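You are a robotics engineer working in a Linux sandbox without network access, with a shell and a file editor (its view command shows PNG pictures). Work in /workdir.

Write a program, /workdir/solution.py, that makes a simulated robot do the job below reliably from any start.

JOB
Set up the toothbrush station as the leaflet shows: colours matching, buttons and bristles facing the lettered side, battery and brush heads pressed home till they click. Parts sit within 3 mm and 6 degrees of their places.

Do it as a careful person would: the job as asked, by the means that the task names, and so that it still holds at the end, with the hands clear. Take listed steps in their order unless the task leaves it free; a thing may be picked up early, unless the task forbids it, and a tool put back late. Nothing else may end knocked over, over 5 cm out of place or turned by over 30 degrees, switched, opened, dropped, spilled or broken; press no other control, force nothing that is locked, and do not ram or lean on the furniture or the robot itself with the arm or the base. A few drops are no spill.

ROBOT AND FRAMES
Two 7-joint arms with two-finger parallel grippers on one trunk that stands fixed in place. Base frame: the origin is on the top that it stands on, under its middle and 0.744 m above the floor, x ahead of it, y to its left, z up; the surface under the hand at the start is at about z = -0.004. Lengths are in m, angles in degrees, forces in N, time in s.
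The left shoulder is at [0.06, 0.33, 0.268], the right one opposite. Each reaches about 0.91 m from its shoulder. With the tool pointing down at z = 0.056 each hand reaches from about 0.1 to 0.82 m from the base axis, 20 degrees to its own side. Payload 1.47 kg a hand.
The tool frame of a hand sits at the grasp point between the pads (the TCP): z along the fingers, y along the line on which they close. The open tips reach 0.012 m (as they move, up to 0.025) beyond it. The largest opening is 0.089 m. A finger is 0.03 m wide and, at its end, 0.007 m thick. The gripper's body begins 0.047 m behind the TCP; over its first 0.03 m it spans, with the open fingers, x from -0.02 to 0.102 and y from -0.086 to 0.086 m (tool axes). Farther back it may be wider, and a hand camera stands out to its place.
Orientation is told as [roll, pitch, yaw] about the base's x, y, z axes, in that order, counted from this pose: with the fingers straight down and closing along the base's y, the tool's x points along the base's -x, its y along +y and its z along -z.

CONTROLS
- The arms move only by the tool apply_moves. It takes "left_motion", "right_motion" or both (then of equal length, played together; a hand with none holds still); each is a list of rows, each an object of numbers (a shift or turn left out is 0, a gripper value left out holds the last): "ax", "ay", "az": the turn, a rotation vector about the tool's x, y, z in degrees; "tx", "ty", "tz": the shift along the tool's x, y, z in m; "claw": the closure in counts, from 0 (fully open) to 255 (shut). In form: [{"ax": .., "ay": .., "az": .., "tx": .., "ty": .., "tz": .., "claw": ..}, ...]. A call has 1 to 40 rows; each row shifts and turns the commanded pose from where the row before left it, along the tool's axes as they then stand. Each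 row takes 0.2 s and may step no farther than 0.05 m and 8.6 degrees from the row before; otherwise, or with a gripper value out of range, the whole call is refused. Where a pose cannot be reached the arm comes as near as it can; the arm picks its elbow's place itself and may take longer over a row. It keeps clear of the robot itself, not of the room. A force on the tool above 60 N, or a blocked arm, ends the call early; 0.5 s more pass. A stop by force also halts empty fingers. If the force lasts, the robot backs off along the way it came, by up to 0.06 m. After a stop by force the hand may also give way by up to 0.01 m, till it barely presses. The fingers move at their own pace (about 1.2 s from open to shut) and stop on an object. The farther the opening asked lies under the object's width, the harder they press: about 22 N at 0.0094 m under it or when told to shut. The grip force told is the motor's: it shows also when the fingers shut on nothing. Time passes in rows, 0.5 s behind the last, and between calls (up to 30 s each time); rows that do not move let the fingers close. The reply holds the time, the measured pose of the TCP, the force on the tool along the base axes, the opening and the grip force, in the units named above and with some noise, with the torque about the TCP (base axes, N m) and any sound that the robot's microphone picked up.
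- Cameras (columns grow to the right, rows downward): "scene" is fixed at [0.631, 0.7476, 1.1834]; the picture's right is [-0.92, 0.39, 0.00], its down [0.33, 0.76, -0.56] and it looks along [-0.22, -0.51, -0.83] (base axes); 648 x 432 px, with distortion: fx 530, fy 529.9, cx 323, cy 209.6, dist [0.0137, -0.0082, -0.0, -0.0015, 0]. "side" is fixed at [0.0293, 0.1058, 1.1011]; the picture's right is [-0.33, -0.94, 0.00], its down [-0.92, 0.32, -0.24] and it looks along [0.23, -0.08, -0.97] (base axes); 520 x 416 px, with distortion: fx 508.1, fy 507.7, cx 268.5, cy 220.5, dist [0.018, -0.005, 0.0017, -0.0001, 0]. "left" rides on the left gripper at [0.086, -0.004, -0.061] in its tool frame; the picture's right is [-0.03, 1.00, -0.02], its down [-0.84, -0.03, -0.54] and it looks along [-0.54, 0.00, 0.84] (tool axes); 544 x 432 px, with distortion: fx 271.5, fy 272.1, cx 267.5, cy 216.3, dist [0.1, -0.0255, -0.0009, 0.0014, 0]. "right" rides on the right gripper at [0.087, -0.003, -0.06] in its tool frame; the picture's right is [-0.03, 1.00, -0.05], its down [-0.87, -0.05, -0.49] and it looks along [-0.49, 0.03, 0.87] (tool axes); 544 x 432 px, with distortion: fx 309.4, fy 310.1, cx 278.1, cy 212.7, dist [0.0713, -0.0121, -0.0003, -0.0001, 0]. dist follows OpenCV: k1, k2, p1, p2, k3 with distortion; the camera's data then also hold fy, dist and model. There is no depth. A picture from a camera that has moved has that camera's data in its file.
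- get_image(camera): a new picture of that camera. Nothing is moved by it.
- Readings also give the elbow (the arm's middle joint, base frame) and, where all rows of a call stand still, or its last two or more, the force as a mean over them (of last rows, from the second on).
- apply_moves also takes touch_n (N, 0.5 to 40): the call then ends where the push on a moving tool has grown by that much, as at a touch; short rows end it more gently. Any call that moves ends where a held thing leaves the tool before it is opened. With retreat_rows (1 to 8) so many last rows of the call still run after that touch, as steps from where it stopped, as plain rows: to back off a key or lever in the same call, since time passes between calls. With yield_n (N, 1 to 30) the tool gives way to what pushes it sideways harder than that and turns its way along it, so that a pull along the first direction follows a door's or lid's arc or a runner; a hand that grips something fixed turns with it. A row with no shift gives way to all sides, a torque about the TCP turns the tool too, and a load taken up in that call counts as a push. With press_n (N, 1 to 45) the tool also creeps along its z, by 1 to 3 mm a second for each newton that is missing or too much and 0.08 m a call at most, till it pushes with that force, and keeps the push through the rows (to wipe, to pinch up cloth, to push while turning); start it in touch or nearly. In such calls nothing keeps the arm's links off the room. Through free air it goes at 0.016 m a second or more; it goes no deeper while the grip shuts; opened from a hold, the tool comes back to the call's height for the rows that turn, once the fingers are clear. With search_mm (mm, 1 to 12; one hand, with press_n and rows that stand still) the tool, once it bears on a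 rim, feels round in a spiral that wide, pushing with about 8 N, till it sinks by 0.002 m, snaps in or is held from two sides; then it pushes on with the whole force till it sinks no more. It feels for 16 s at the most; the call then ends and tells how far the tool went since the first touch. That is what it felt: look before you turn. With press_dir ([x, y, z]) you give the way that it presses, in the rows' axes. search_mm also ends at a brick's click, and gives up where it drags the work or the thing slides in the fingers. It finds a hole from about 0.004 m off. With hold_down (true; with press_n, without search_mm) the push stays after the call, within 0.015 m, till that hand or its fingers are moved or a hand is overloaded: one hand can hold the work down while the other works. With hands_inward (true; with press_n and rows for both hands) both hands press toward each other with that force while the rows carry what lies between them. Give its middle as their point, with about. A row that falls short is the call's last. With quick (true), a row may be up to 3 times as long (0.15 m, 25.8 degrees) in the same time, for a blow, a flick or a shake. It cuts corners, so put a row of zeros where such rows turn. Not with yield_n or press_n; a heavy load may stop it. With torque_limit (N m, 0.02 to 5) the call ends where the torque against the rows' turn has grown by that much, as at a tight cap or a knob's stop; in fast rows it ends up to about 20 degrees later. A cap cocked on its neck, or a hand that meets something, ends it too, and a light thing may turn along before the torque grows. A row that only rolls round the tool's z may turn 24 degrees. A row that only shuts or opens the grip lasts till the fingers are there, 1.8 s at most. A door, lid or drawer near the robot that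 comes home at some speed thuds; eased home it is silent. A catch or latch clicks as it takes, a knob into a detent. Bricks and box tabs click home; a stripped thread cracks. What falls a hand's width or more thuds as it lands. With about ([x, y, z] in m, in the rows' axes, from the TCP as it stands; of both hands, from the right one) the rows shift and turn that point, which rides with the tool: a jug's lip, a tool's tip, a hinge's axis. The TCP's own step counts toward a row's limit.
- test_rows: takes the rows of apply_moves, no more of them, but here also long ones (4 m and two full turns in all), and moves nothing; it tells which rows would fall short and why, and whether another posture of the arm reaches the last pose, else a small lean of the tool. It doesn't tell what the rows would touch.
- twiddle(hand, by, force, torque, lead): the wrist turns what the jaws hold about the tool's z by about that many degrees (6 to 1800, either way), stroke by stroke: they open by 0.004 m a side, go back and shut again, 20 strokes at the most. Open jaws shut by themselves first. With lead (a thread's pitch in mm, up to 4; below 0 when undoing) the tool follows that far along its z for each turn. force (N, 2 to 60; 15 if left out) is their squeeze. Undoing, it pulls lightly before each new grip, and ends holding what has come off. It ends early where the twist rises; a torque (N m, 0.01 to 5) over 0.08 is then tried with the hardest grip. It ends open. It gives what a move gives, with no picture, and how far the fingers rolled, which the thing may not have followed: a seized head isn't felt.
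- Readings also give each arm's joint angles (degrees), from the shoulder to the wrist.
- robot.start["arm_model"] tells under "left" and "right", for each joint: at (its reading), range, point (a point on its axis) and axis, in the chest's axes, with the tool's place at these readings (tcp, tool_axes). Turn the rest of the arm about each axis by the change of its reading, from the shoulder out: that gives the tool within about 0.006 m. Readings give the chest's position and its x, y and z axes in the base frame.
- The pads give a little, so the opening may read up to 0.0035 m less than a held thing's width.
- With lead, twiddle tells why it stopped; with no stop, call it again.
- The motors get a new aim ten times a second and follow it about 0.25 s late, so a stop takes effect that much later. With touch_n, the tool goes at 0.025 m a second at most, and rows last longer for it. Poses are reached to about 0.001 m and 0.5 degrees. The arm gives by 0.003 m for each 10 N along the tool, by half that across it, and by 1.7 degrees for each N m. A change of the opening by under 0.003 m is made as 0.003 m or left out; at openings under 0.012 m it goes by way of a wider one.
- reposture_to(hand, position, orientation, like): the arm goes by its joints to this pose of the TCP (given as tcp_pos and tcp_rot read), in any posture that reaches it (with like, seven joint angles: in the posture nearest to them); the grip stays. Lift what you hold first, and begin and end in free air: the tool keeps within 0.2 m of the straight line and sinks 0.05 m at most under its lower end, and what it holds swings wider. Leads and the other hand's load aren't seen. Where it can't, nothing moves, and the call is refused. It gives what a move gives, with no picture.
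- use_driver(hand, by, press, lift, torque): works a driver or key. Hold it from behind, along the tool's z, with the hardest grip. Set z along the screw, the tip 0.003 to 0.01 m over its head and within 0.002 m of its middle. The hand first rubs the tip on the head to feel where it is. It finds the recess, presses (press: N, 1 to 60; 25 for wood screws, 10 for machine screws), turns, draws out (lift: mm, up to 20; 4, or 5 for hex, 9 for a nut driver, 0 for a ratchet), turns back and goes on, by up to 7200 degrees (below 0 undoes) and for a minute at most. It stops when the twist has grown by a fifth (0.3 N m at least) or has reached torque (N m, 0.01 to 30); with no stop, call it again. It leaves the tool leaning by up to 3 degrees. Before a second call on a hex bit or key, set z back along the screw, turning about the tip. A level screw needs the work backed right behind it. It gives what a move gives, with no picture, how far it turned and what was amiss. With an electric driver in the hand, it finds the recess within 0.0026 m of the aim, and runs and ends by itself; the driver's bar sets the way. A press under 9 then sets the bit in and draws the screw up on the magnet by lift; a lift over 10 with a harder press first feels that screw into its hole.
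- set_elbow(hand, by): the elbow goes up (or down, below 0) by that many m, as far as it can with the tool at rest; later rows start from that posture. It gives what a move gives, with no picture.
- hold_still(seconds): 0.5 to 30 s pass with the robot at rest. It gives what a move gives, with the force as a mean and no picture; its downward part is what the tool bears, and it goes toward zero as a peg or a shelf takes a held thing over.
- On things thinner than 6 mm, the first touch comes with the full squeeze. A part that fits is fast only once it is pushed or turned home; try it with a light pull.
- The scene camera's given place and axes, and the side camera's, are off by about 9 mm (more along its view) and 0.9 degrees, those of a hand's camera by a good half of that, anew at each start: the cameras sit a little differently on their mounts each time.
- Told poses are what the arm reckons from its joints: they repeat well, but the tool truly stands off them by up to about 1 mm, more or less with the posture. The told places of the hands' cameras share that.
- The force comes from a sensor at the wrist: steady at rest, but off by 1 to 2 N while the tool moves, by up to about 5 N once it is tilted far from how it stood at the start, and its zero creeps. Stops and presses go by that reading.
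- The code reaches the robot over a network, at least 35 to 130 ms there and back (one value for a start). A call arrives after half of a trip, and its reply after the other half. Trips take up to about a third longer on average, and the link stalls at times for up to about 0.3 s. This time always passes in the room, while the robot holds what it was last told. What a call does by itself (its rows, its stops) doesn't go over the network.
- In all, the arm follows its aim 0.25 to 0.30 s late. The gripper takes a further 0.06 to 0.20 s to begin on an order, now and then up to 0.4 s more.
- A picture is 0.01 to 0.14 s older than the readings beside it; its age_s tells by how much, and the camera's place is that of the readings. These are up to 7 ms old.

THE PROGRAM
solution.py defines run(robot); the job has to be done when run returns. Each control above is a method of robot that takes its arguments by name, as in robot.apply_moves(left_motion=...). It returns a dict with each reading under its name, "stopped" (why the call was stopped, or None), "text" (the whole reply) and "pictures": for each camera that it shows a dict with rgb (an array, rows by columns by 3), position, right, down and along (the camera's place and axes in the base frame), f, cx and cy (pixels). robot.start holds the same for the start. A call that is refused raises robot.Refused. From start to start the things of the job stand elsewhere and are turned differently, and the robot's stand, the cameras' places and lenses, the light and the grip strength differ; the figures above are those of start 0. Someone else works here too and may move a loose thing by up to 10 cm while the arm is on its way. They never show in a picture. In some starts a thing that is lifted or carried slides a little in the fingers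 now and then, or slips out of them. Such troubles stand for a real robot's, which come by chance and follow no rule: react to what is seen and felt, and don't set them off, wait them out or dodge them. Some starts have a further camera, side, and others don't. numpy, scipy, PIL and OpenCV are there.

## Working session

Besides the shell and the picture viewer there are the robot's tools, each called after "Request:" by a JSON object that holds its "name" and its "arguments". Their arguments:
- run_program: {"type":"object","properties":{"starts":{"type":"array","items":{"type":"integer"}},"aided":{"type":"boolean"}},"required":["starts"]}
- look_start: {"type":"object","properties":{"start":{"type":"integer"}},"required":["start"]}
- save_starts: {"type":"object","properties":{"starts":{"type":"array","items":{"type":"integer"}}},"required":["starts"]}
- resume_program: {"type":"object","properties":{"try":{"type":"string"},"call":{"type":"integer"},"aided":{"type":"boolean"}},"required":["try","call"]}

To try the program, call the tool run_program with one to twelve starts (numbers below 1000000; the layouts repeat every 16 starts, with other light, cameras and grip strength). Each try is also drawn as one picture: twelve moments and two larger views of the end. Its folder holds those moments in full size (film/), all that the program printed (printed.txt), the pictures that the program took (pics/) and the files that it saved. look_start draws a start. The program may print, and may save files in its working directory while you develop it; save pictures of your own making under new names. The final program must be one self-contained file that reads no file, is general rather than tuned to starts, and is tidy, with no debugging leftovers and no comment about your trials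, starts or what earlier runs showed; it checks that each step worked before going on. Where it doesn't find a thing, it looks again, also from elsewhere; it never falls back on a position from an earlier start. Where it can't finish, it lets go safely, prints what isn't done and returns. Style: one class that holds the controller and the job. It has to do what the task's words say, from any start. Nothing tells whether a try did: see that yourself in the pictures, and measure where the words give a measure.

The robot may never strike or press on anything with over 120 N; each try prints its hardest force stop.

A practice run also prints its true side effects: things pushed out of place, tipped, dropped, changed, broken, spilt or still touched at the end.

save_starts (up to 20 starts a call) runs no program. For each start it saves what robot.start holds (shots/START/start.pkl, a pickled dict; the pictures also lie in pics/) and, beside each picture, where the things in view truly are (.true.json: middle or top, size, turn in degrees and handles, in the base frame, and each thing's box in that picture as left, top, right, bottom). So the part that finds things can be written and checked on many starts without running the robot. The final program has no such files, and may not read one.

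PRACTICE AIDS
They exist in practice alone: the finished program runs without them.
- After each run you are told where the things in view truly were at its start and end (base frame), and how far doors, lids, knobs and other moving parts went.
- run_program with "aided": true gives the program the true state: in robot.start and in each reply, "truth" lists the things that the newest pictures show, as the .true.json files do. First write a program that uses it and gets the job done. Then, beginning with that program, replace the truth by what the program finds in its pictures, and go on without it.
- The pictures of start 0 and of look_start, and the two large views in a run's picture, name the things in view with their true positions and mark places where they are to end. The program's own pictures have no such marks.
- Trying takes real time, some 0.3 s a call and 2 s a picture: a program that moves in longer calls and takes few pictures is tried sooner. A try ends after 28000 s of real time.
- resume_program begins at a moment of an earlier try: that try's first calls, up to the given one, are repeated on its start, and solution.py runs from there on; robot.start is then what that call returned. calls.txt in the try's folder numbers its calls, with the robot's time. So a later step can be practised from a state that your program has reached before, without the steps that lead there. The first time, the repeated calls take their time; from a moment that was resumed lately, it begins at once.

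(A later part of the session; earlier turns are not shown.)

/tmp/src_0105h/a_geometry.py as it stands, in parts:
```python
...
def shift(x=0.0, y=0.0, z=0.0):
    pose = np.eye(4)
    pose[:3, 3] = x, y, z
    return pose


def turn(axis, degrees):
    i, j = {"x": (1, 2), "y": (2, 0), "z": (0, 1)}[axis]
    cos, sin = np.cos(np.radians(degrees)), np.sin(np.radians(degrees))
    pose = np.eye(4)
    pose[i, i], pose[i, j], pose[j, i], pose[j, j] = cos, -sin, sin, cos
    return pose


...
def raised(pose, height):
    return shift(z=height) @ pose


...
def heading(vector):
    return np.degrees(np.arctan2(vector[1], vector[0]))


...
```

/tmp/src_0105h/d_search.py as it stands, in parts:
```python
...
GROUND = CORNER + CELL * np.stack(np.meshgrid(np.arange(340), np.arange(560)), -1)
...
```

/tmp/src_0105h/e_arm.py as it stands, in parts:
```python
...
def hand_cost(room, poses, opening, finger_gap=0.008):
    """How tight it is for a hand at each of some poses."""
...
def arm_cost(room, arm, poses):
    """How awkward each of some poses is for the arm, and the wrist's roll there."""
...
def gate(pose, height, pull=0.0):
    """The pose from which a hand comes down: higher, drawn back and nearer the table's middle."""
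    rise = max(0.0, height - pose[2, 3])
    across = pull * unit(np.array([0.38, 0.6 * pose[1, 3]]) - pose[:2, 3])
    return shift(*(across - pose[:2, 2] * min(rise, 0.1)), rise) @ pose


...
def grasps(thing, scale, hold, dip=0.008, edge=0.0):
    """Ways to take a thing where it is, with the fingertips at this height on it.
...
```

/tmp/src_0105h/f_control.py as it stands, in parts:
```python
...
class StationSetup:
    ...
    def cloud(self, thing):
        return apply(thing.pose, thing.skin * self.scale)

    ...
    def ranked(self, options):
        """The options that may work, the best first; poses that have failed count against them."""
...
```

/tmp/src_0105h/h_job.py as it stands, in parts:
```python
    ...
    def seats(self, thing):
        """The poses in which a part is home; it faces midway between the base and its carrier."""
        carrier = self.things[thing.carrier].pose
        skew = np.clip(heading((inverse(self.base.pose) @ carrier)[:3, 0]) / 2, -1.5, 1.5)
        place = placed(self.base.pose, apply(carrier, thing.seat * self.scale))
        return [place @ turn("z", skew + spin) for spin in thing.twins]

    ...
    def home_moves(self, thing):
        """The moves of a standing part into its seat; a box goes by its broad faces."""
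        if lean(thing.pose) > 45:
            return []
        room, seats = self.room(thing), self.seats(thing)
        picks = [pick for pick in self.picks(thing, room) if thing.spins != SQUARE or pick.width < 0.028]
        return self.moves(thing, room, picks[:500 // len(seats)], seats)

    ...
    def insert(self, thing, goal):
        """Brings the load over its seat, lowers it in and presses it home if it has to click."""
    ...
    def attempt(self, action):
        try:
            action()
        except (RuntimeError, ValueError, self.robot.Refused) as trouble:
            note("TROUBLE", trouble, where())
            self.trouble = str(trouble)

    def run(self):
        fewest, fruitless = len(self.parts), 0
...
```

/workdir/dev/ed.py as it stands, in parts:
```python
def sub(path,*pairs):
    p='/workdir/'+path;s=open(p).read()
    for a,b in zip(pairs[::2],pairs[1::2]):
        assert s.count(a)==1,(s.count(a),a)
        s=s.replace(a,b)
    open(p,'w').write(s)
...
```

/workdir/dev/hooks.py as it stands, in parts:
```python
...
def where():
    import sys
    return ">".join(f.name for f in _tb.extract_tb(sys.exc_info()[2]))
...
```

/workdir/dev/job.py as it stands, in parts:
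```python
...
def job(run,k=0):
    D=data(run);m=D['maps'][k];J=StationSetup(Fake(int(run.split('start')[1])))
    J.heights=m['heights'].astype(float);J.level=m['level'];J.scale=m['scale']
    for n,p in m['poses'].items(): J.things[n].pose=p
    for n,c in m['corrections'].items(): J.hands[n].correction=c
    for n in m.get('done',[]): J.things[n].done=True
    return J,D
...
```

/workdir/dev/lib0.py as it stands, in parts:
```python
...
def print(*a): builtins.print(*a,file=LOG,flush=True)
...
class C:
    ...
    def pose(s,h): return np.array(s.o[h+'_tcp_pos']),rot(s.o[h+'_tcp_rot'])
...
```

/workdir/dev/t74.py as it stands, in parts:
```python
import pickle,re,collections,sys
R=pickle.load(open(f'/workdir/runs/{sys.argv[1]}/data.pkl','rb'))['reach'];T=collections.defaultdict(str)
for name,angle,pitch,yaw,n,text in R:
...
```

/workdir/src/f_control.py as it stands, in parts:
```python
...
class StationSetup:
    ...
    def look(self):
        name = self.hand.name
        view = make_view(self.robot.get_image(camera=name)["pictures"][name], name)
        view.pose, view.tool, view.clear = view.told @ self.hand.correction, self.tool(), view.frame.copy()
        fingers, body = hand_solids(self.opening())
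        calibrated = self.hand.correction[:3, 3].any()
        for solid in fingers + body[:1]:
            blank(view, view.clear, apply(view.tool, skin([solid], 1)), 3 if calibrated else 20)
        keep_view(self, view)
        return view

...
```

View /workdir/runs/033_start72/film.png

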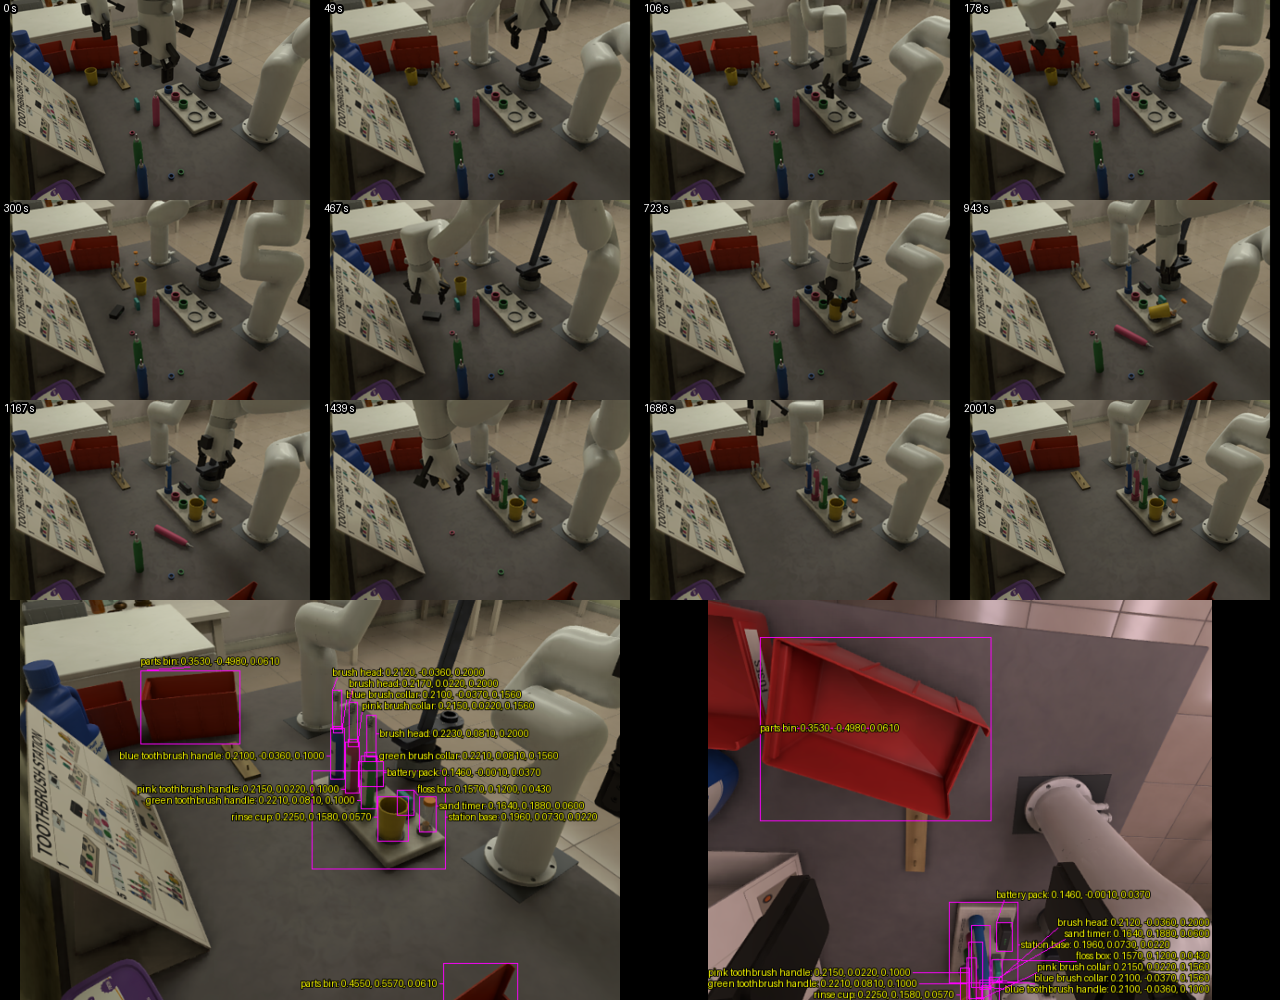

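```bash
cd /workdir && wc -c runs/033_*/printed.txt | tail -1; cat dev/mosaic.py | head -30; for s in 72 78 79; do ls runs/033_start$s/pics/*.png | wc -l; done; for r in 024_start40 024_start46 024_start47 025_start56 025_start62 025_start63; do tail -1 runs/$r/calls.txt; done
```

```text
0 total
import json,pickle,numpy as np,cv2
from PIL import Image
for c in ['scene','side']:
  for g in range(3):
    ims=[]
    for s in range(g*6,g*6+6):
        st=pickle.load(open(f'shots/{s}/start.pkl','rb'))
        im=st['pictures'][c]['rgb'].copy()
        im=cv2.resize(im,(648,432))
        cv2.putText(im,str(s),(5,25),0,1,(255,255,0),2)
        ims.append(im)
    Image.fromarray(np.vstack([np.hstack(ims[:3]),np.hstack(ims[3:])])).save(f'viz/m_{c}{g}.png')
for s in range(20):
    th={}
    for c in ['scene','side','left','right']:
        for x in json.load(open(f'shots/{s}/pics/000_{c}.true.json'))['things']:
            th[(x['name'],tuple(x['centre']))]=x
    st=pickle.load(open(f'shots/{s}/start.pkl','rb'))
    print('==',s,{k:(v['rgb'].shape[:2],v['f']) for k,v in st['pictures'].items()})
    if s in (1,2,3,16):
      for k in sorted(th): x=th[k];print('  ',x['name'],x['centre'],x['size'],x['yaw'],x['tilt'],x['foot_top_z'])
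233
219
188
831 1330.1 s apply_moves
949 1605.0 s apply_moves
840 1372.5 s apply_moves
1078 1880.1 s apply_moves
1039 1745.3 s apply_moves
1020 1611.0 s apply_moves
```

```bash
cd /workdir && cat > dev/sheet.py <<'E'
"""python dev/sheet.py RUN t0 t1 [step] -> viz/sheet.png: the program's pictures between two times"""
import sys,glob,numpy as np,cv2
run=glob.glob(f'runs/{sys.argv[1]}')[0]; t0,t1=map(float,sys.argv[2:4]); step=int(sys.argv[4]) if len(sys.argv)>4 else 1
calls=[l.split() for l in open(run+'/calls.txt') if 'get_image' in l]
pics=sorted(glob.glob(run+'/pics/*.png'),key=lambda p:int(p.split('/')[-1].split('_')[0]))
pics=pics[len(pics)-len(calls):]
ims=[]
for c,p in [(c,p) for c,p in zip(calls,pics) if t0<=float(c[1])<=t1][::step][:30]:
    im=cv2.resize(cv2.imread(p),(272,216),interpolation=cv2.INTER_AREA); cv2.putText(im,f'{c[0]} {c[1]}s',(3,14),0,.5,(0,255,255),1); ims.append(im)
n=len(ims); w=5 if n>12 else 4
ims+=[ims[0]*0]*(-n%w)
cv2.imwrite('viz/sheet.png',np.vstack([np.hstack(ims[i:i+w]) for i in range(0,len(ims),w)])); print(n)
E
python dev/sheet.py 033_start72 790 945; awk '$2>820 && $2<900' runs/033_start72/calls.txt | grep -v test_rows | tr '\n' ';' | cut -c1-1500
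```

```text
29
517 820.6 s apply_moves;518 820.6 s get_image;519 826.6 s apply_moves;524 829.6 s apply_moves;525 831.4 s apply_moves;526 831.4 s get_image;528 835.5 s apply_moves;529 836.9 s apply_moves;531 838.6 s apply_moves;533 841.3 s apply_moves;534 842.5 s apply_moves;536 843.3 s apply_moves;539 845.6 s apply_moves;540 846.8 s apply_moves;541 848.6 s apply_moves;542 848.7 s get_image;545 852.0 s apply_moves;546 852.1 s get_image;549 855.7 s apply_moves;550 858.7 s apply_moves;551 858.8 s get_image;554 861.9 s apply_moves;555 862.0 s get_image;558 865.4 s apply_moves;559 865.5 s get_image;562 868.3 s apply_moves;563 868.4 s get_image;565 870.0 s apply_moves;566 872.7 s reposture_to;568 873.8 s apply_moves;569 873.8 s get_image;572 876.3 s apply_moves;573 877.1 s apply_moves;574 877.1 s get_image;577 879.7 s apply_moves;578 879.7 s get_image;581 881.9 s apply_moves;582 882.0 s get_image;585 885.5 s apply_moves;586 885.5 s get_image;589 889.7 s apply_moves;590 892.5 s apply_moves;591 892.5 s get_image;594 894.6 s apply_moves;595 896.6 s apply_moves;596 896.6 s get_image;599 898.8 s apply_moves;
```

View /workdir/viz/sheet.png

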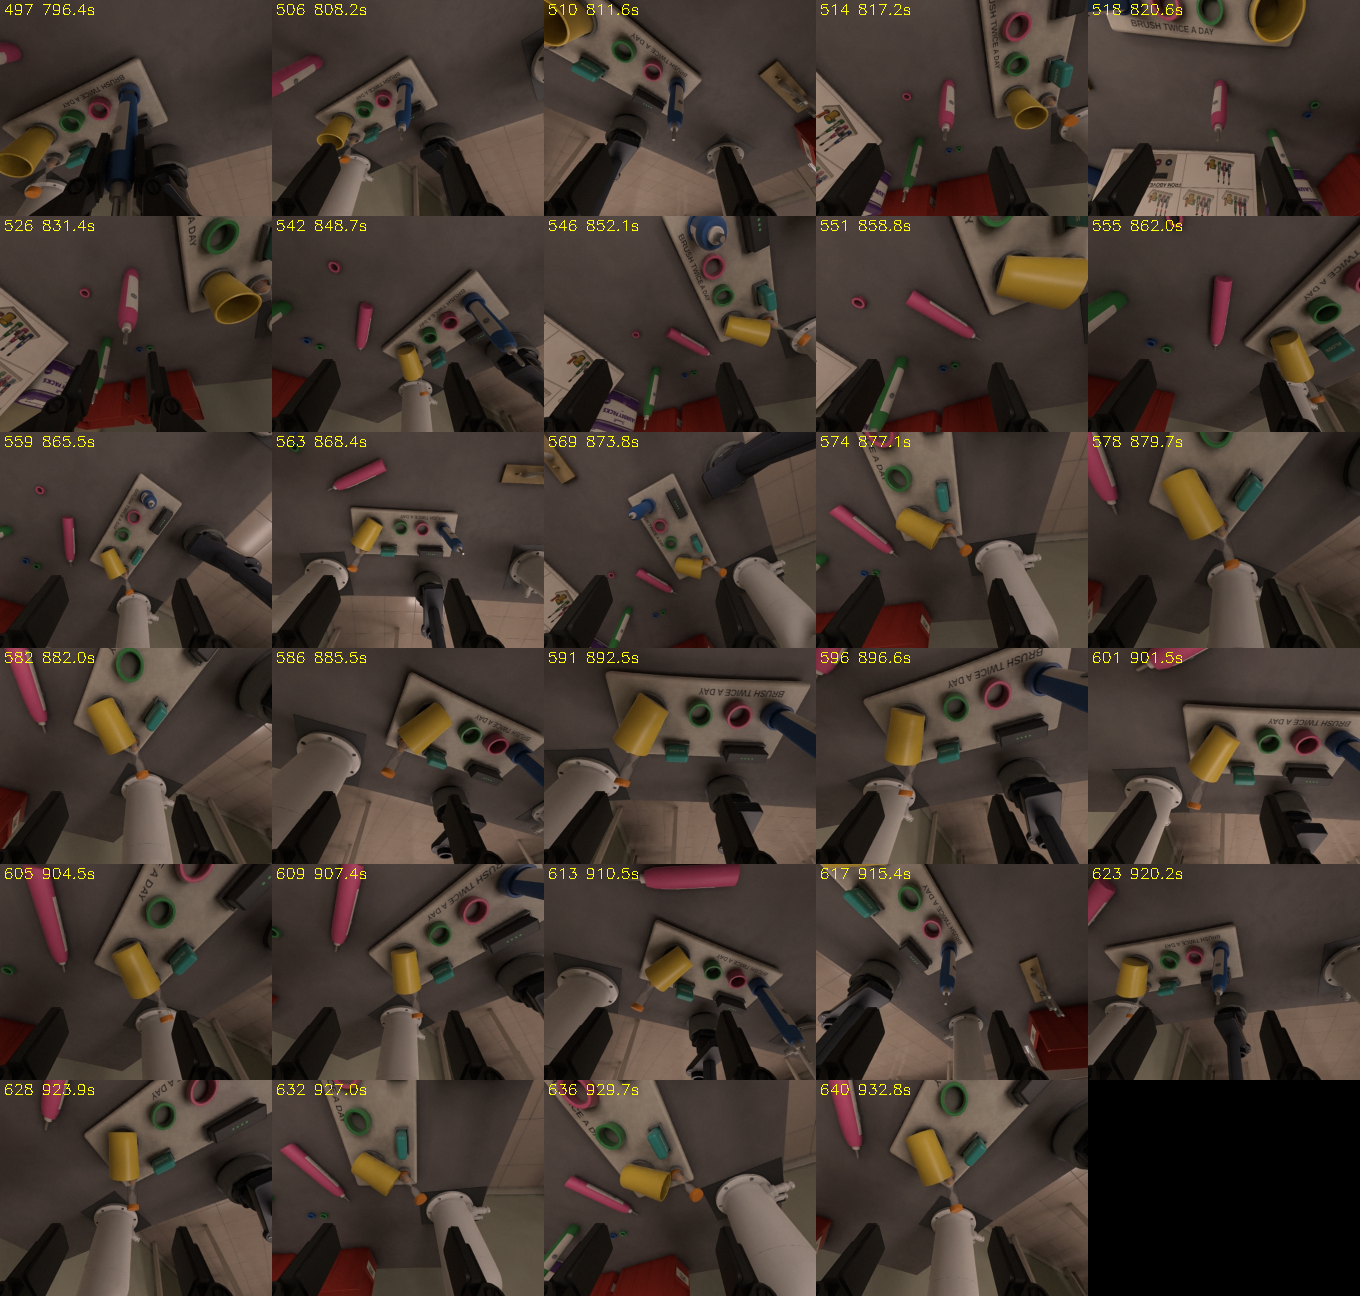

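```bash
cd /workdir && python - <<'E'
import sys; sys.path.insert(0,'dev')
from ed import *
sub('src/h_job.py','''            self.trouble = str(trouble)
''','''            self.trouble = str(trouble)
            print("Setback:", self.trouble)
''')
E
grep -l "home_moves\|best_move" dev/*.py | tr '\n' ' '; for f in t60 t61 t62 t73 t74 t75; do echo "== $f"; head -4 dev/$f.py | cut -c1-200; done; cat dev/job.py | head -40; cat dev/hooks.py | head -120
```

```text
dev/reach.py dev/t46.py dev/t47.py dev/t48.py == t60
from job import *
core.note=lambda *a:None
ims=[];lab=[]
for run,call,c,ids in (('020_start18',1576,(0.362,0.029,0.021),(265,266,269,270,271,272)),('020_start31',911,(0.356,0.057,0.051),(165,166,167)),('020_start17',2165,(0.245,-0.019,0.056),(378,379,380)))
== t61
# heads on the deck: all sightings
from t52 import *
P=pickle.load(open('decked.pkl','rb'))
SETS={'019_start18':[[137,138],[148,149],[169,170],[171,172]],'019_start22':[[134,135],[137,138],[139,140],[141,142]],'019_start31':[[133,134],[141,142],[143,144],[145,146]],
== t62
from job import *
S0=core.sightings;L=[]
def S(*a):
    for f in S0(*a): L.append(f);yield f
== t73
import glob,re,sys,pickle,os
import numpy as np
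w=lambda d:(d+180)%360-180
out=[]
== t74
import pickle,re,collections,sys
R=pickle.load(open(f'/workdir/runs/{sys.argv[1]}/data.pkl','rb'))['reach'];T=collections.defaultdict(str)
for name,angle,pitch,yaw,n,text in R:
    m=re.search(r"\(row (\d+): ([^;]*); short by ([\d.]+) m",text)
== t75
from job import *
J,D=job('028_start10',-1);J.hand=J.hands['right'];np.set_printoptions(precision=1,suppress=True,linewidth=200)
for name,d,angle in (('blue collar',.084,-10),('blue collar',.094,-30),('blue collar',.094,30),('timer',.088,0),('floss',.095,-23)):
  th=altered(J.things[name],name='ghost',pose=shift(*np.array([.06,-.33,J.level])+around(np.radians(angle),d,0)),cramped=True)
from t17 import *
import core
core.note=lambda *a:print(*a);core.show=lambda p:None if p is None else f"{p[:3, 3].round(4)} yaw {heading(p[:3, 0]):.1f} lean {lean(p):.1f}"
core.keep_fit=core.keep_map=core.keep_view=lambda *a:None
class Fake:
    Refused=KeyError
    def __init__(s,n): s.start=pickle.load(open(f'/workdir/shots/{n%16}/start.pkl','rb'))
    def test_rows(s,**k): return dict(text='ok')
def job(run,k=0):
    D=data(run);m=D['maps'][k];J=StationSetup(Fake(int(run.split('start')[1])))
    J.heights=m['heights'].astype(float);J.level=m['level'];J.scale=m['scale']
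    for n,p in m['poses'].items(): J.things[n].pose=p
    for n,c in m['corrections'].items(): J.hands[n].correction=c
    for n in m.get('done',[]): J.things[n].done=True
    return J,D
import zlib
def state(run,call):
    D=data(run);J=StationSetup(Fake(int(run.split('start')[1])))
    s=pickle.loads(zlib.decompress(D['states'][call]));vars(J).update(s['job']);J.heights=s['heights'].astype(float);J.hands=s['hands'];J.hand=J.hands[s['hand']]
    J.dropped=s['dropped'] and J.things[s['dropped']];J.load=s['load'] and Record(**dict(s['load'],thing=J.things[s['load']['thing']]));J.reading=s['reading']
    for k,t in s['things'].items(): vars(J.things[k]).update(t)
    return J,D


# ---- development hooks
import pickle as _pickle, time as _time, traceback as _tb
np.set_printoptions(precision=4, suppress=True, linewidth=220)
_LOG = open("log.txt", "w"); _D = dict(views=[], fits=[], maps=[]); _S = Record(t=0, n=0, truth={}, last=None, t0=_time.time())
def note(*a):
    print(f"[{_S.n} {_S.t:.0f}]", *a, file=_LOG, flush=True)
def where():
    import sys
    return ">".join(f.name for f in _tb.extract_tb(sys.exc_info()[2]))
def show(p):
    return None if p is None else f"{p[:3, 3].round(4)} yaw {heading(p[:3, 0]):.1f} lean {lean(p):.1f}"
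def keep_view(job, view):
    view.index = len(_D["views"])
    p = dict(_S.last["pictures"][view.hand]); p["rgb"] = cv2.imencode(".png", np.asarray(p["rgb"], np.uint8))[1]
    _D["views"].append(dict(picture=p, hand=view.hand, pose=view.pose, tool=view.tool, width=job.opening(), call=_S.n, truth=_S.last.get("truth"), clear=np.packbits(view.clear > 0)))
    for x in _S.last.get("truth") or []:
        old = _S.truth.setdefault(x["name"], [])
        if not any(np.abs(np.array(x["centre"]) - o["centre"]).max() < 0.0015 and abs(wrap(x["yaw"] - o["yaw"])) < 2 for o in old[-8 if "head" in x["name"] or "bin" in x["name"] else -1:]):
            old.append(x); note("   truth", x["name"], x["centre"], x["yaw"], x["tilt"])
def keep_fit(job, views, thing, solids, before, after, fit):
    _D["fits"].append(dict(views=[v.index for v in views], name=thing.name, solids=[vars(s) for s in solids], before=before, pose=after, quality=fit.quality, scale=job.scale))
    d = untwist(inverse(before) @ after)
    note("  fit", len(_D["fits"]) - 1, thing.name, [v.index for v in views], f"q {fit.quality:.2f} sh {fit.share:.2f}", "d", ((after - before)[:3, 3] * 1000).round(1), np.degrees(d[3:]).round(1), show(after))
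def keep_map(job):
    _D["maps"].append(dict(heights=job.heights.astype(np.float16), level=job.level, scale=job.scale, call=_S.n, done=[k for k, t in job.things.items() if t.done], poses={k: t.pose for k, t in job.things.items()}, corrections={k: h.correction for k, h in job.hands.items()}))
def keep_state(job):
    import zlib
    _D.setdefault("states", {})[_S.n] = zlib.compress(_pickle.dumps(dict(
        job={k: v for k, v in vars(job).items() if k in ("scale", "level", "trouble", "ready", "upset", "depth")}, heights=job.heights.astype(np.float16),
        hand=job.hand.name, dropped=job.dropped and job.dropped.name, load=job.load and dict(vars(job.load), thing=job.load.thing.name), hands=job.hands,
        things={k: {a: getattr(t, a) for a in ("pose", "done", "clicked", "missed", "fell", "merit", "shifts", "cramped", "bumps", "last_seen") if hasattr(t, a)} for k, t in job.things.items()},
        reading={k: v for k, v in job.reading.items() if k not in ("pictures", "truth")})))
    note("STATE")
def load_state(job, blob):
    import zlib
    s = _pickle.loads(zlib.decompress(blob)); vars(job).update(s["job"]); job.heights = s["heights"].astype(float); job.hands = s["hands"]; job.hand = job.hands[s["hand"]]
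    job.dropped = s["dropped"] and job.things[s["dropped"]]; job.load = s["load"] and Record(**dict(s["load"], thing=job.things[s["load"]["thing"]])); job.reading = s["reading"]
    for k, t in s["things"].items(): vars(job.things[k]).update(t)
_RESUME = None
_CHAOS = {}
class _Spy:
    def __init__(s, r): s.r = r; s.start = r.start; s.Refused = r.Refused
    def __getattr__(s, name):
        def call(**k):
            _S.n += 1
            key = next((a for a in k if a.endswith("_motion")), None); job = _S.job; chaos = False
            if _CHAOS and name == "apply_moves" and job.load and len(k[key]) > 4 and len(k) == 1 and job.load.thing.name not in _S.spared:
                _S.spared.add(job.load.thing.name)
                if _S.rng.random() < _CHAOS.get(job.load.thing.name.split()[-1], 0):
                    n = int(_S.rng.integers(max(0, len(k[key]) - _CHAOS.get("last", 99)), len(k[key]))); rows = [dict(r) for r in k[key][:n + 3]]; chaos = True
                    rows[n]["claw"] = max(0, int(255 * (1 - (job.load.width + 0.005) / WIDEST)))
                    note("CHAOS", job.load.thing.name, n, len(k[key]))
                    k[key] = rows[:33] + [{"tx": 0.0}] * 5 + [{"claw": 255}]
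            try: o = getattr(s.r, name)(**k)
            except s.r.Refused as e:
                note("REFUSED", name, e); raise
            if chaos: o["stopped"] = "chaos"
            _S.last = o; _S.t = o.get("time", _S.t)
            if name == "test_rows":
                if "short" in o["text"]: note("   test", o["text"][:200])
            elif name != "get_image":
                h = k.get("hand") or ("left" if "left_motion" in k else "right")
                extra = {a: b for a, b in o.items() if not a.startswith(("left", "right", "chest", "stopped in")) and a not in ("text", "time", "truth", "pictures", "arm_model") and b}
                note("    .", name[:5], h[0], len(k.get(h + "_motion", [])), {a: b for a, b in k.items() if a in ("touch_n", "press_n", "search_mm", "yield_n")} or "", o[h + "_tcp_pos"], o[h + "_tcp_rot"], "F", o[h + "_wrist_force"], "w", o[h + "_gripper_width"], "q", np.round(o[h + "_joint angles"]).astype(int), str(extra).replace("the force on the tool changed by as much as was asked; the commanded pose now lies on the row's line, as far along as the tool got", "TOUCH").replace("; the commanded pose is now the measured one", ";=")[:400] if extra else "")
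            return o
        return call
def run(robot):
    spy = _Spy(robot)
    if _RESUME:
        import zlib
        spy.start, blob, _S.n = min(_pickle.loads(_RESUME), key=lambda r: sum(np.abs(np.subtract(_pickle.loads(zlib.decompress(r[1]))["reading"][h + "_tcp_pos"], robot.start[h + "_tcp_pos"])).sum() for h in SIDES))
    job = _S.job = StationSetup(spy); _S.spared = set(); _S.rng = np.random.default_rng(0 if _RESUME else int(np.sum(robot.start["pictures"]["left"]["rgb"])))
    if _RESUME: load_state(job, blob)
    try: job.run()
    except Exception:
        note("CRASH", _tb.format_exc()); raise
    finally:
        note("END real", round(_time.time() - _S.t0), "cpu", round(_time.process_time()), "undone", [t.name for t in job.parts if not t.done])
        _pickle.dump(_D, open("data.pkl", "wb"))
```

```bash
cd /workdir && python dev/build.py >/dev/null; nproc; grep -n "TRUNK" -A6 src/b_models.py | head -24; cat > dev/t76.py <<'E'
# random base poses: can each part be brought home?
from job import *
import sys,multiprocessing as mp
core.note=lambda *a:None
J0,D=job('025_start58',-1); del D
def one(seed):
    rng=np.random.default_rng(seed); J=J0
    for t in J.parts: t.pose=None;t.done=False
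    J.heights=np.where((GROUND[...,0]<.5)&(np.abs(GROUND[...,1])<.36),0,J.heights); J.scale=rng.uniform(.93,1.0)
    while True:
        J.base.pose=shift(rng.uniform(.17,.34),rng.uniform(-.14,.14),J.level)@turn('z',rng.uniform(-180,180))
        d=cKDTree(J.trunk[J.trunk[:,2]<.04,:2]).query(J.cloud(J.base)[:,:2])[0].min()
        if d>.012 and J.cloud(J.base)[:,0].min()>.04 and (d<.06 or rng.random()<.15): break
    out=[]
    for t in J.parts:
        side=1 if 'handle' in t.name or 'collar' in t.name else -1
        t.pose=shift(.36,.32*side,J.level+(.008 if 'head' in t.name else 0))@turn('z',-90+rng.uniform(-30,30))
        best=99
        for J.hand in J.hands.values():
            m=J.ranked(J.home_moves(t))
            if m: best=min(best,m[0].cost)
            if best<5: break
        out.append(round(best)); t.pose=J.seats(t)[0];t.done=True
    return seed,J.base.pose[:2,3].round(3),round(heading(J.base.pose[:3,0])),round(d,3),out
with mp.Pool(int(sys.argv[2])) as p:
    for r in p.imap(one,range(int(sys.argv[1]))): print(*r,flush=True)
E
cd dev && OMP_NUM_THREADS=1 timeout 560 python t76.py 60 $(nproc) > /tmp/t76.txt 2>&1; wc -l /tmp/t76.txt; grep -E "\b(99|1[0-9])[],]" /tmp/t76.txt | head -40
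```

```text
2
92:TRUNK = [lathe(UNSEEN, [(0, 50), (48, 50), (52, 36), (100, 36), (104, 22), (800, 22)], (-4, 0)),
93-         block(UNSEEN, (-110, 68), (-28, 28), (78, 102)),
94-         *(lathe(UNSEEN, [(0, 64), (12, 64), (22, 74), (320, 74)], (60, 330 * side)) for side in (-1, 1))]
95-
96-
97-def levelled(thing):
98-    """A thing's rotation, made to stand plumb or to lie level."""
24 /tmp/t76.txt
22 [ 0.204 -0.115] 55 0.042 [1, 1, 3, 2, 3, 2, 2, 4, 1, 1, 99, 1, 2]
```

```bash
cd /workdir && cat /tmp/t76.txt; cat > dev/t77.py <<'E'
from job import *
core.note=lambda *a:None
J,D=job('025_start58',-1)
for x,y,a in [(.22,.002,-130),(.242,-.015,165),(.212,-.05,-86),(.195,.073,85),(.198,-.037,73),(.194,-.02,-84),(.202,-.122,2),(.26,.05,-80)]:
    J.scale=.96;J.base.pose=shift(x,y,J.level)@turn('z',a)
    print(x,y,a,cKDTree(J.trunk[J.trunk[:,2]<.04,:2]).query(J.cloud(J.base)[:,:2])[0].min().round(3))
E
cd dev; python t77.py
```

```text
0 [ 0.216 -0.129] -174 0.046 [2, 2, 1, 2, 1, 2, 2, 1, 1, 1, 2, 1, 2]
1 [0.197 0.132] 6 0.032 [3, 1, 3, 2, 2, 3, 2, 1, 1, 1, 1, 2, 2]
2 [0.221 0.088] -147 0.045 [2, 1, 1, 2, 1, 2, 2, 1, 1, 1, 2, 2, 1]
3 [0.21  0.084] 30 0.038 [4, 1, 2, 2, 1, 2, 2, 1, 1, 1, 2, 1, 2]
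4 [0.234 0.085] -117 0.059 [3, 1, 3, 2, 1, 2, 2, 1, 1, 1, 2, 1, 1]
5 [0.307 0.004] -77 0.172 [2, 1, 1, 2, 1, 2, 2, 1, 1, 1, 0, 2, 2]
6 [ 0.228 -0.037] -45 0.035 [3, 1, 2, 1, 1, 2, 2, 1, 1, 1, 1, 1, 1]
7 [0.246 0.001] 19 0.042 [4, 1, 2, 2, 1, 2, 2, 1, 1, 1, 2, 1, 2]
8 [ 0.236 -0.017] -46 0.051 [2, 1, 2, 2, 2, 2, 2, 1, 1, 1, 1, 1, 0]
9 [0.326 0.101] 151 0.122 [2, 1, 1, 2, 2, 2, 2, 1, 1, 1, 2, 1, 2]
10 [0.205 0.092] -126 0.017 [1, 1, 2, 2, 1, 2, 2, 1, 1, 1, 2, 1, 2]
11 [0.255 0.028] -170 0.07 [3, 1, 1, 2, 1, 1, 1, 1, 1, 1, 2, 2, 2]
12 [0.209 0.048] -139 0.013 [3, 1, 1, 2, 1, 2, 2, 1, 1, 1, 2, 2, 2]
13 [0.315 0.087] -86 0.128 [3, 1, 1, 2, 1, 2, 2, 1, 1, 1, 2, 1, 2]
14 [0.229 0.071] -121 0.05 [2, 1, 1, 2, 1, 2, 2, 1, 1, 1, 2, 1, 0]
15 [0.226 0.114] -12 0.051 [2, 1, 3, 2, 2, 2, 2, 1, 1, 1, 2, 2, 2]
16 [0.178 0.085] -113 0.016 [3, 1, 1, 2, 1, 2, 2, 1, 1, 1, 2, 1, 2]
17 [0.197 0.016] -47 0.04 [2, 1, 3, 2, 1, 2, 2, 1, 1, 1, 2, 1, 1]
18 [0.284 0.035] 50 0.098 [2, 1, 1, 2, 1, 2, 2, 1, 1, 1, 1, 2, 1]
19 [0.245 0.041] 150 0.056 [1, 1, 2, 2, 1, 2, 1, 1, 1, 1, 2, 0, 1]
20 [ 0.221 -0.119] -161 0.039 [2, 2, 1, 2, 1, 1, 2, 1, 1, 1, 2, 2, 2]
21 [0.206 0.099] 72 0.05 [2, 1, 3, 2, 1, 2, 2, 1, 1, 1, 2, 2, 2]
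22 [ 0.204 -0.115] 55 0.042 [1, 1, 3, 2, 3, 2, 2, 4, 1, 1, 99, 1, 2]
23 [ 0.25  -0.024] -54 0.076 [2, 1, 2, 1, 1, 2, 2, 1, 1, 1, 0, 0, 2]
0.22 0.002 -130 0.053
0.242 -0.015 165 0.048
0.212 -0.05 -86 0.089
0.195 0.073 85 0.061
0.198 -0.037 73 0.087
0.194 -0.02 -84 0.078
0.202 -0.122 2 0.035
0.26 0.05 -80 0.112
```

```bash
cd /workdir && sed -n 40,92p src/b_models.py; cat > dev/t77.py <<'E'
from job import *
core.note=lambda *a:None
np.set_printoptions(precision=1,suppress=True,linewidth=200)
J,D=job('025_start58',-1)
J.heights=np.where((GROUND[...,0]<.5)&(np.abs(GROUND[...,1])<.36),0,J.heights);J.scale=.956
J.base.pose=shift(.204,-.115,J.level)@turn('z',55)
for t in J.parts: t.pose=None;t.done=False
for t in J.parts[:10]: t.pose=J.seats(t)[0];t.done=True
t=J.parts[10];t.pose=J.seats(t)[0];print(t.name,t.pose[:3,3]*1000,t.holds)
for J.hand in J.hands.values():
    room=J.room(t);G=list(grasps(t,J.scale,t.holds[0]));P=np.array([g.tool for g in G])
    ab=raised(P,.04);aw=np.array([gate(p,p[2,3]+.08) for p in ab])
    print(J.hand.name,[(round(g.spin),g.pitch) for g in G])
    for p in (P,ab,aw): print(' hand',hand_cost(room,p,.02))
    for p in (P,aw): print(' arm',arm_cost(room,J.hand.arm,p)[0])
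E
cd dev; python t77.py
```

```text
                  beacons=[(colour, np.array([0, y, z]) * MM) for colour, y, z in beacons],
                  entry=entry[0] * MM, inside=entry[1] * MM, holds=np.array(holds) * MM,
                  pose=None, done=False, clicked=False, cramped=False, fell=False, shifts=0, merit=0.0, missed=[],
                  last_seen=[], bumps=[], **{**usual, **traits})


def patch(x, y, z):
    return skin([block(UNSEEN, x, y, z)], 1.5 * MM)


def make_parts():
    """The parts in the leaflet's order."""
    parts = [
        part("battery", [block("dark", (-34.7, 34.7), (-10.7, 10.7), (0, 34), 1.6)], [("black", 0, 17)],
             (-80, 44, DECK), (12, 11), [20, 24], spins=SQUARE, twins=OPPOSITE, clicks=True, least=0.88,
             rests=RESTS[:3], variants=[shift(x=x * MM) for x in (-16, -8, 8, 16)],
             mark=("lamps", patch((-16, 16), (-3, 3), (34, 34)), (0, 0, 1))),
        part("timer", [lathe("orange", [(0, 11.3), (7.9, 11.3)]),
                       lathe(UNSEEN, [(7.9, 10), (70.7, 10)]),
                       lathe("orange", [(70.7, 11.3), (78.4, 11.3)])], [("orange", 0, 76)],
             (115, 42, DECK), (11, 6), [56], mark=("orange", patch((0, 0), (0, 0), (15, 19)), (0, -1, 0))),
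        part("floss", [block("teal", (-19.3, 19.3), (-7.6, 7.6), (0, 45.4), 3.3)], [("teal", 0, 28)],
             (45, 44, DECK), (12, 6.5), [23, 28], spins=SQUARE, twins=OPPOSITE, rests=RESTS[:3],
             variants=[shift(-0.0227, 0, 0.0227) @ turn("y", 90)],
             mark=("print", patch((-12, 12), (-8, -8), (27, 30)), (0, -1, 0))),
        part("cup", [lathe("any", [(0, 23), (74.3, 28)])], [("yellow", 0, 50)],
             (90, -22, DECK), (7, 4), [54], rests=RESTS[:2] + [turn("x", 180)], least=0.85)]
    for colour, at in SOCKETS.items():
        solids = [lathe(colour, [(0, 13.3), (105, 13.25), (118, 12.6), (128, 11.2), (SHOULDER, 9.5)]),
                  panel(colour, 13.6, 42.3, (24, 112)),
                  lathe("any", [(SHOULDER, 5.3), (NECK, 5.3)]),
                  lathe("any", [(NECK, 2.3), (161, 2.3), (162.4, 1.2)])]
        parts.append(part(f"{colour} handle", solids, [(colour, 0, 120)], (*at, DECK), (23, 12), [96, 102],
                          twins=(0,), length=SHOULDER * MM))
    for colour in SOCKETS:
        parts.append(part(f"{colour} collar", [lathe(colour, [(0, 9.3), (7.8, 9.3)], bore=6.1)],
                          [(colour, 0, 5)], (0, 0, SHOULDER), (28, 5), [2], carrier=f"{colour} handle"))
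    for colour in SOCKETS:
        solids = [lathe("any", [(0, 6.8), (20, 6.8), (38, 4.4), (58, 3.4)]),
                  block("any", (-5.4, 5.4), (-2.5, 2.5), (58, 81), 1.5),
                  block("any", (-4.3, 4.3), (-10.5, -2.5), (60, 78), 1),
                  block("stripe", (-1.2, 1.2), (-10.8, -10.4), (60, 78))]
        parts.append(part(f"{colour} handle's head", solids, [("bristles", -7, 76), ("white", 0, 40)],
                          (0, 0, NECK), (19, 15.5), [57, 71], carrier=f"{colour} handle", spins=OPPOSITE,
                          twins=(0,), clicks=True, least=0.85, rests=RESTS[::2], lifts=(10, 0),
                          variants=[turn("z", roll) for roll in (-90, -30, 30, 90, 150, 180, 210)]))
    return parts


WALL = skin([block(UNSEEN, (0, 0), (-700, 700), (80, 700)),
             *(block(UNSEEN, (-900, 0), (y, y), (80, 700)) for y in (-690, 690))], 0.015)
PARKED_ARM = [(170, 50), (230, 95), (620, 95)]
TRUNK = [lathe(UNSEEN, [(0, 50), (48, 50), (52, 36), (100, 36), (104, 22), (800, 22)], (-4, 0)),
blue handle's head [ 163.3 -214.9  155.1] [0.1 0.1]
left [(0, 0), (0, -15), (0, 15), (0, -30), (0, 30), (0, -36), (0, 42), (0, 53), (-180, 0), (-180, -15), (-180, 15), (-180, -30), (-180, 30), (-180, -36), (-180, 42), (-180, 53)]
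 hand [68.7 60.7 71.9 24.5 72.5  2.4 71.3 66.2 68.7 71.9 60.7 72.5 25.3 69.7  3.2  0.8]
 hand [66.6 60.2 69.7  4.5 72.4  2.3 68.1 61.1 66.6 69.7 60.2 72.4 26.3 72.8  2.9  0.7]
 hand [68.7 24.3 76.2  0.  63.7  0.  59.  55.9 68.7 76.2 25.6 63.7  2.  63.5  0.   0. ]
 arm [ 1.   0.3  0.1  0.1  2.7  0.1 25.2 29.1  1.   0.1  0.3  2.7  0.1  3.8 31.2 30.6]
 arm [ 1.   0.2  1.6 30.1 27.5 57.1 43.  41.5  1.   1.6  0.2 27.5 30.1 35.8 57.1 33. ]
right [(0, 0), (0, -15), (0, 15), (0, -30), (0, 30), (0, -36), (0, 42), (0, 53), (-180, 0), (-180, -15), (-180, 15), (-180, -30), (-180, 30), (-180, -36), (-180, 42), (-180, 53)]
 hand [0.  0.  0.  0.  0.  0.  0.  0.5 0.  0.  0.  0.  0.  0.  0.  0. ]
 hand [0.  0.  0.  0.  0.  0.  0.  0.5 0.  0.  0.  0.  0.  0.  0.  0. ]
 hand [0.  0.  0.  0.  0.  0.  1.8 2.  0.  0.  0.  0.  0.  0.1 0.  0. ]
 arm [0.5 0.1 0.4 0.1 0.1 0.1 0.2 0.2 0.5 0.4 0.1 0.1 0.1 0.1 0.1 0.1]
 arm [0.  0.  0.  0.1 0.1 0.1 0.1 0.1 0.  0.  0.  0.1 0.1 0.1 0.1 0.1]
```

```bash
cd /workdir/dev && sed -e 's/^with mp.Pool.*/print(one(22))/' -e '/p.imap/d' -e "s/            if m: best=min(best,m\[0\].cost)/            if m: best=min(best,m[0].cost)\n            if 'head' in t.name: P=J.picks(t,J.room(t)); print(t.name,J.hand.name,heading(t.pose[:3,0]),len(P),P and P[0].cost,len(m))/" t76.py > t77.py && python t77.py
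```

```text
blue handle's head left -107.01085909278692 32 0.9030596271274496 0
blue handle's head right -107.01085909278692 0 [] 0
pink handle's head left -72.17899603580136 32 0.466976824007311 24
green handle's head left -94.74606661562404 32 1.4803661813617195 28
(22, array([ 0.204, -0.115]), 55, np.float64(0.042), [1, 1, 3, 2, 3, 2, 2, 4, 1, 1, 99, 1, 2])
```

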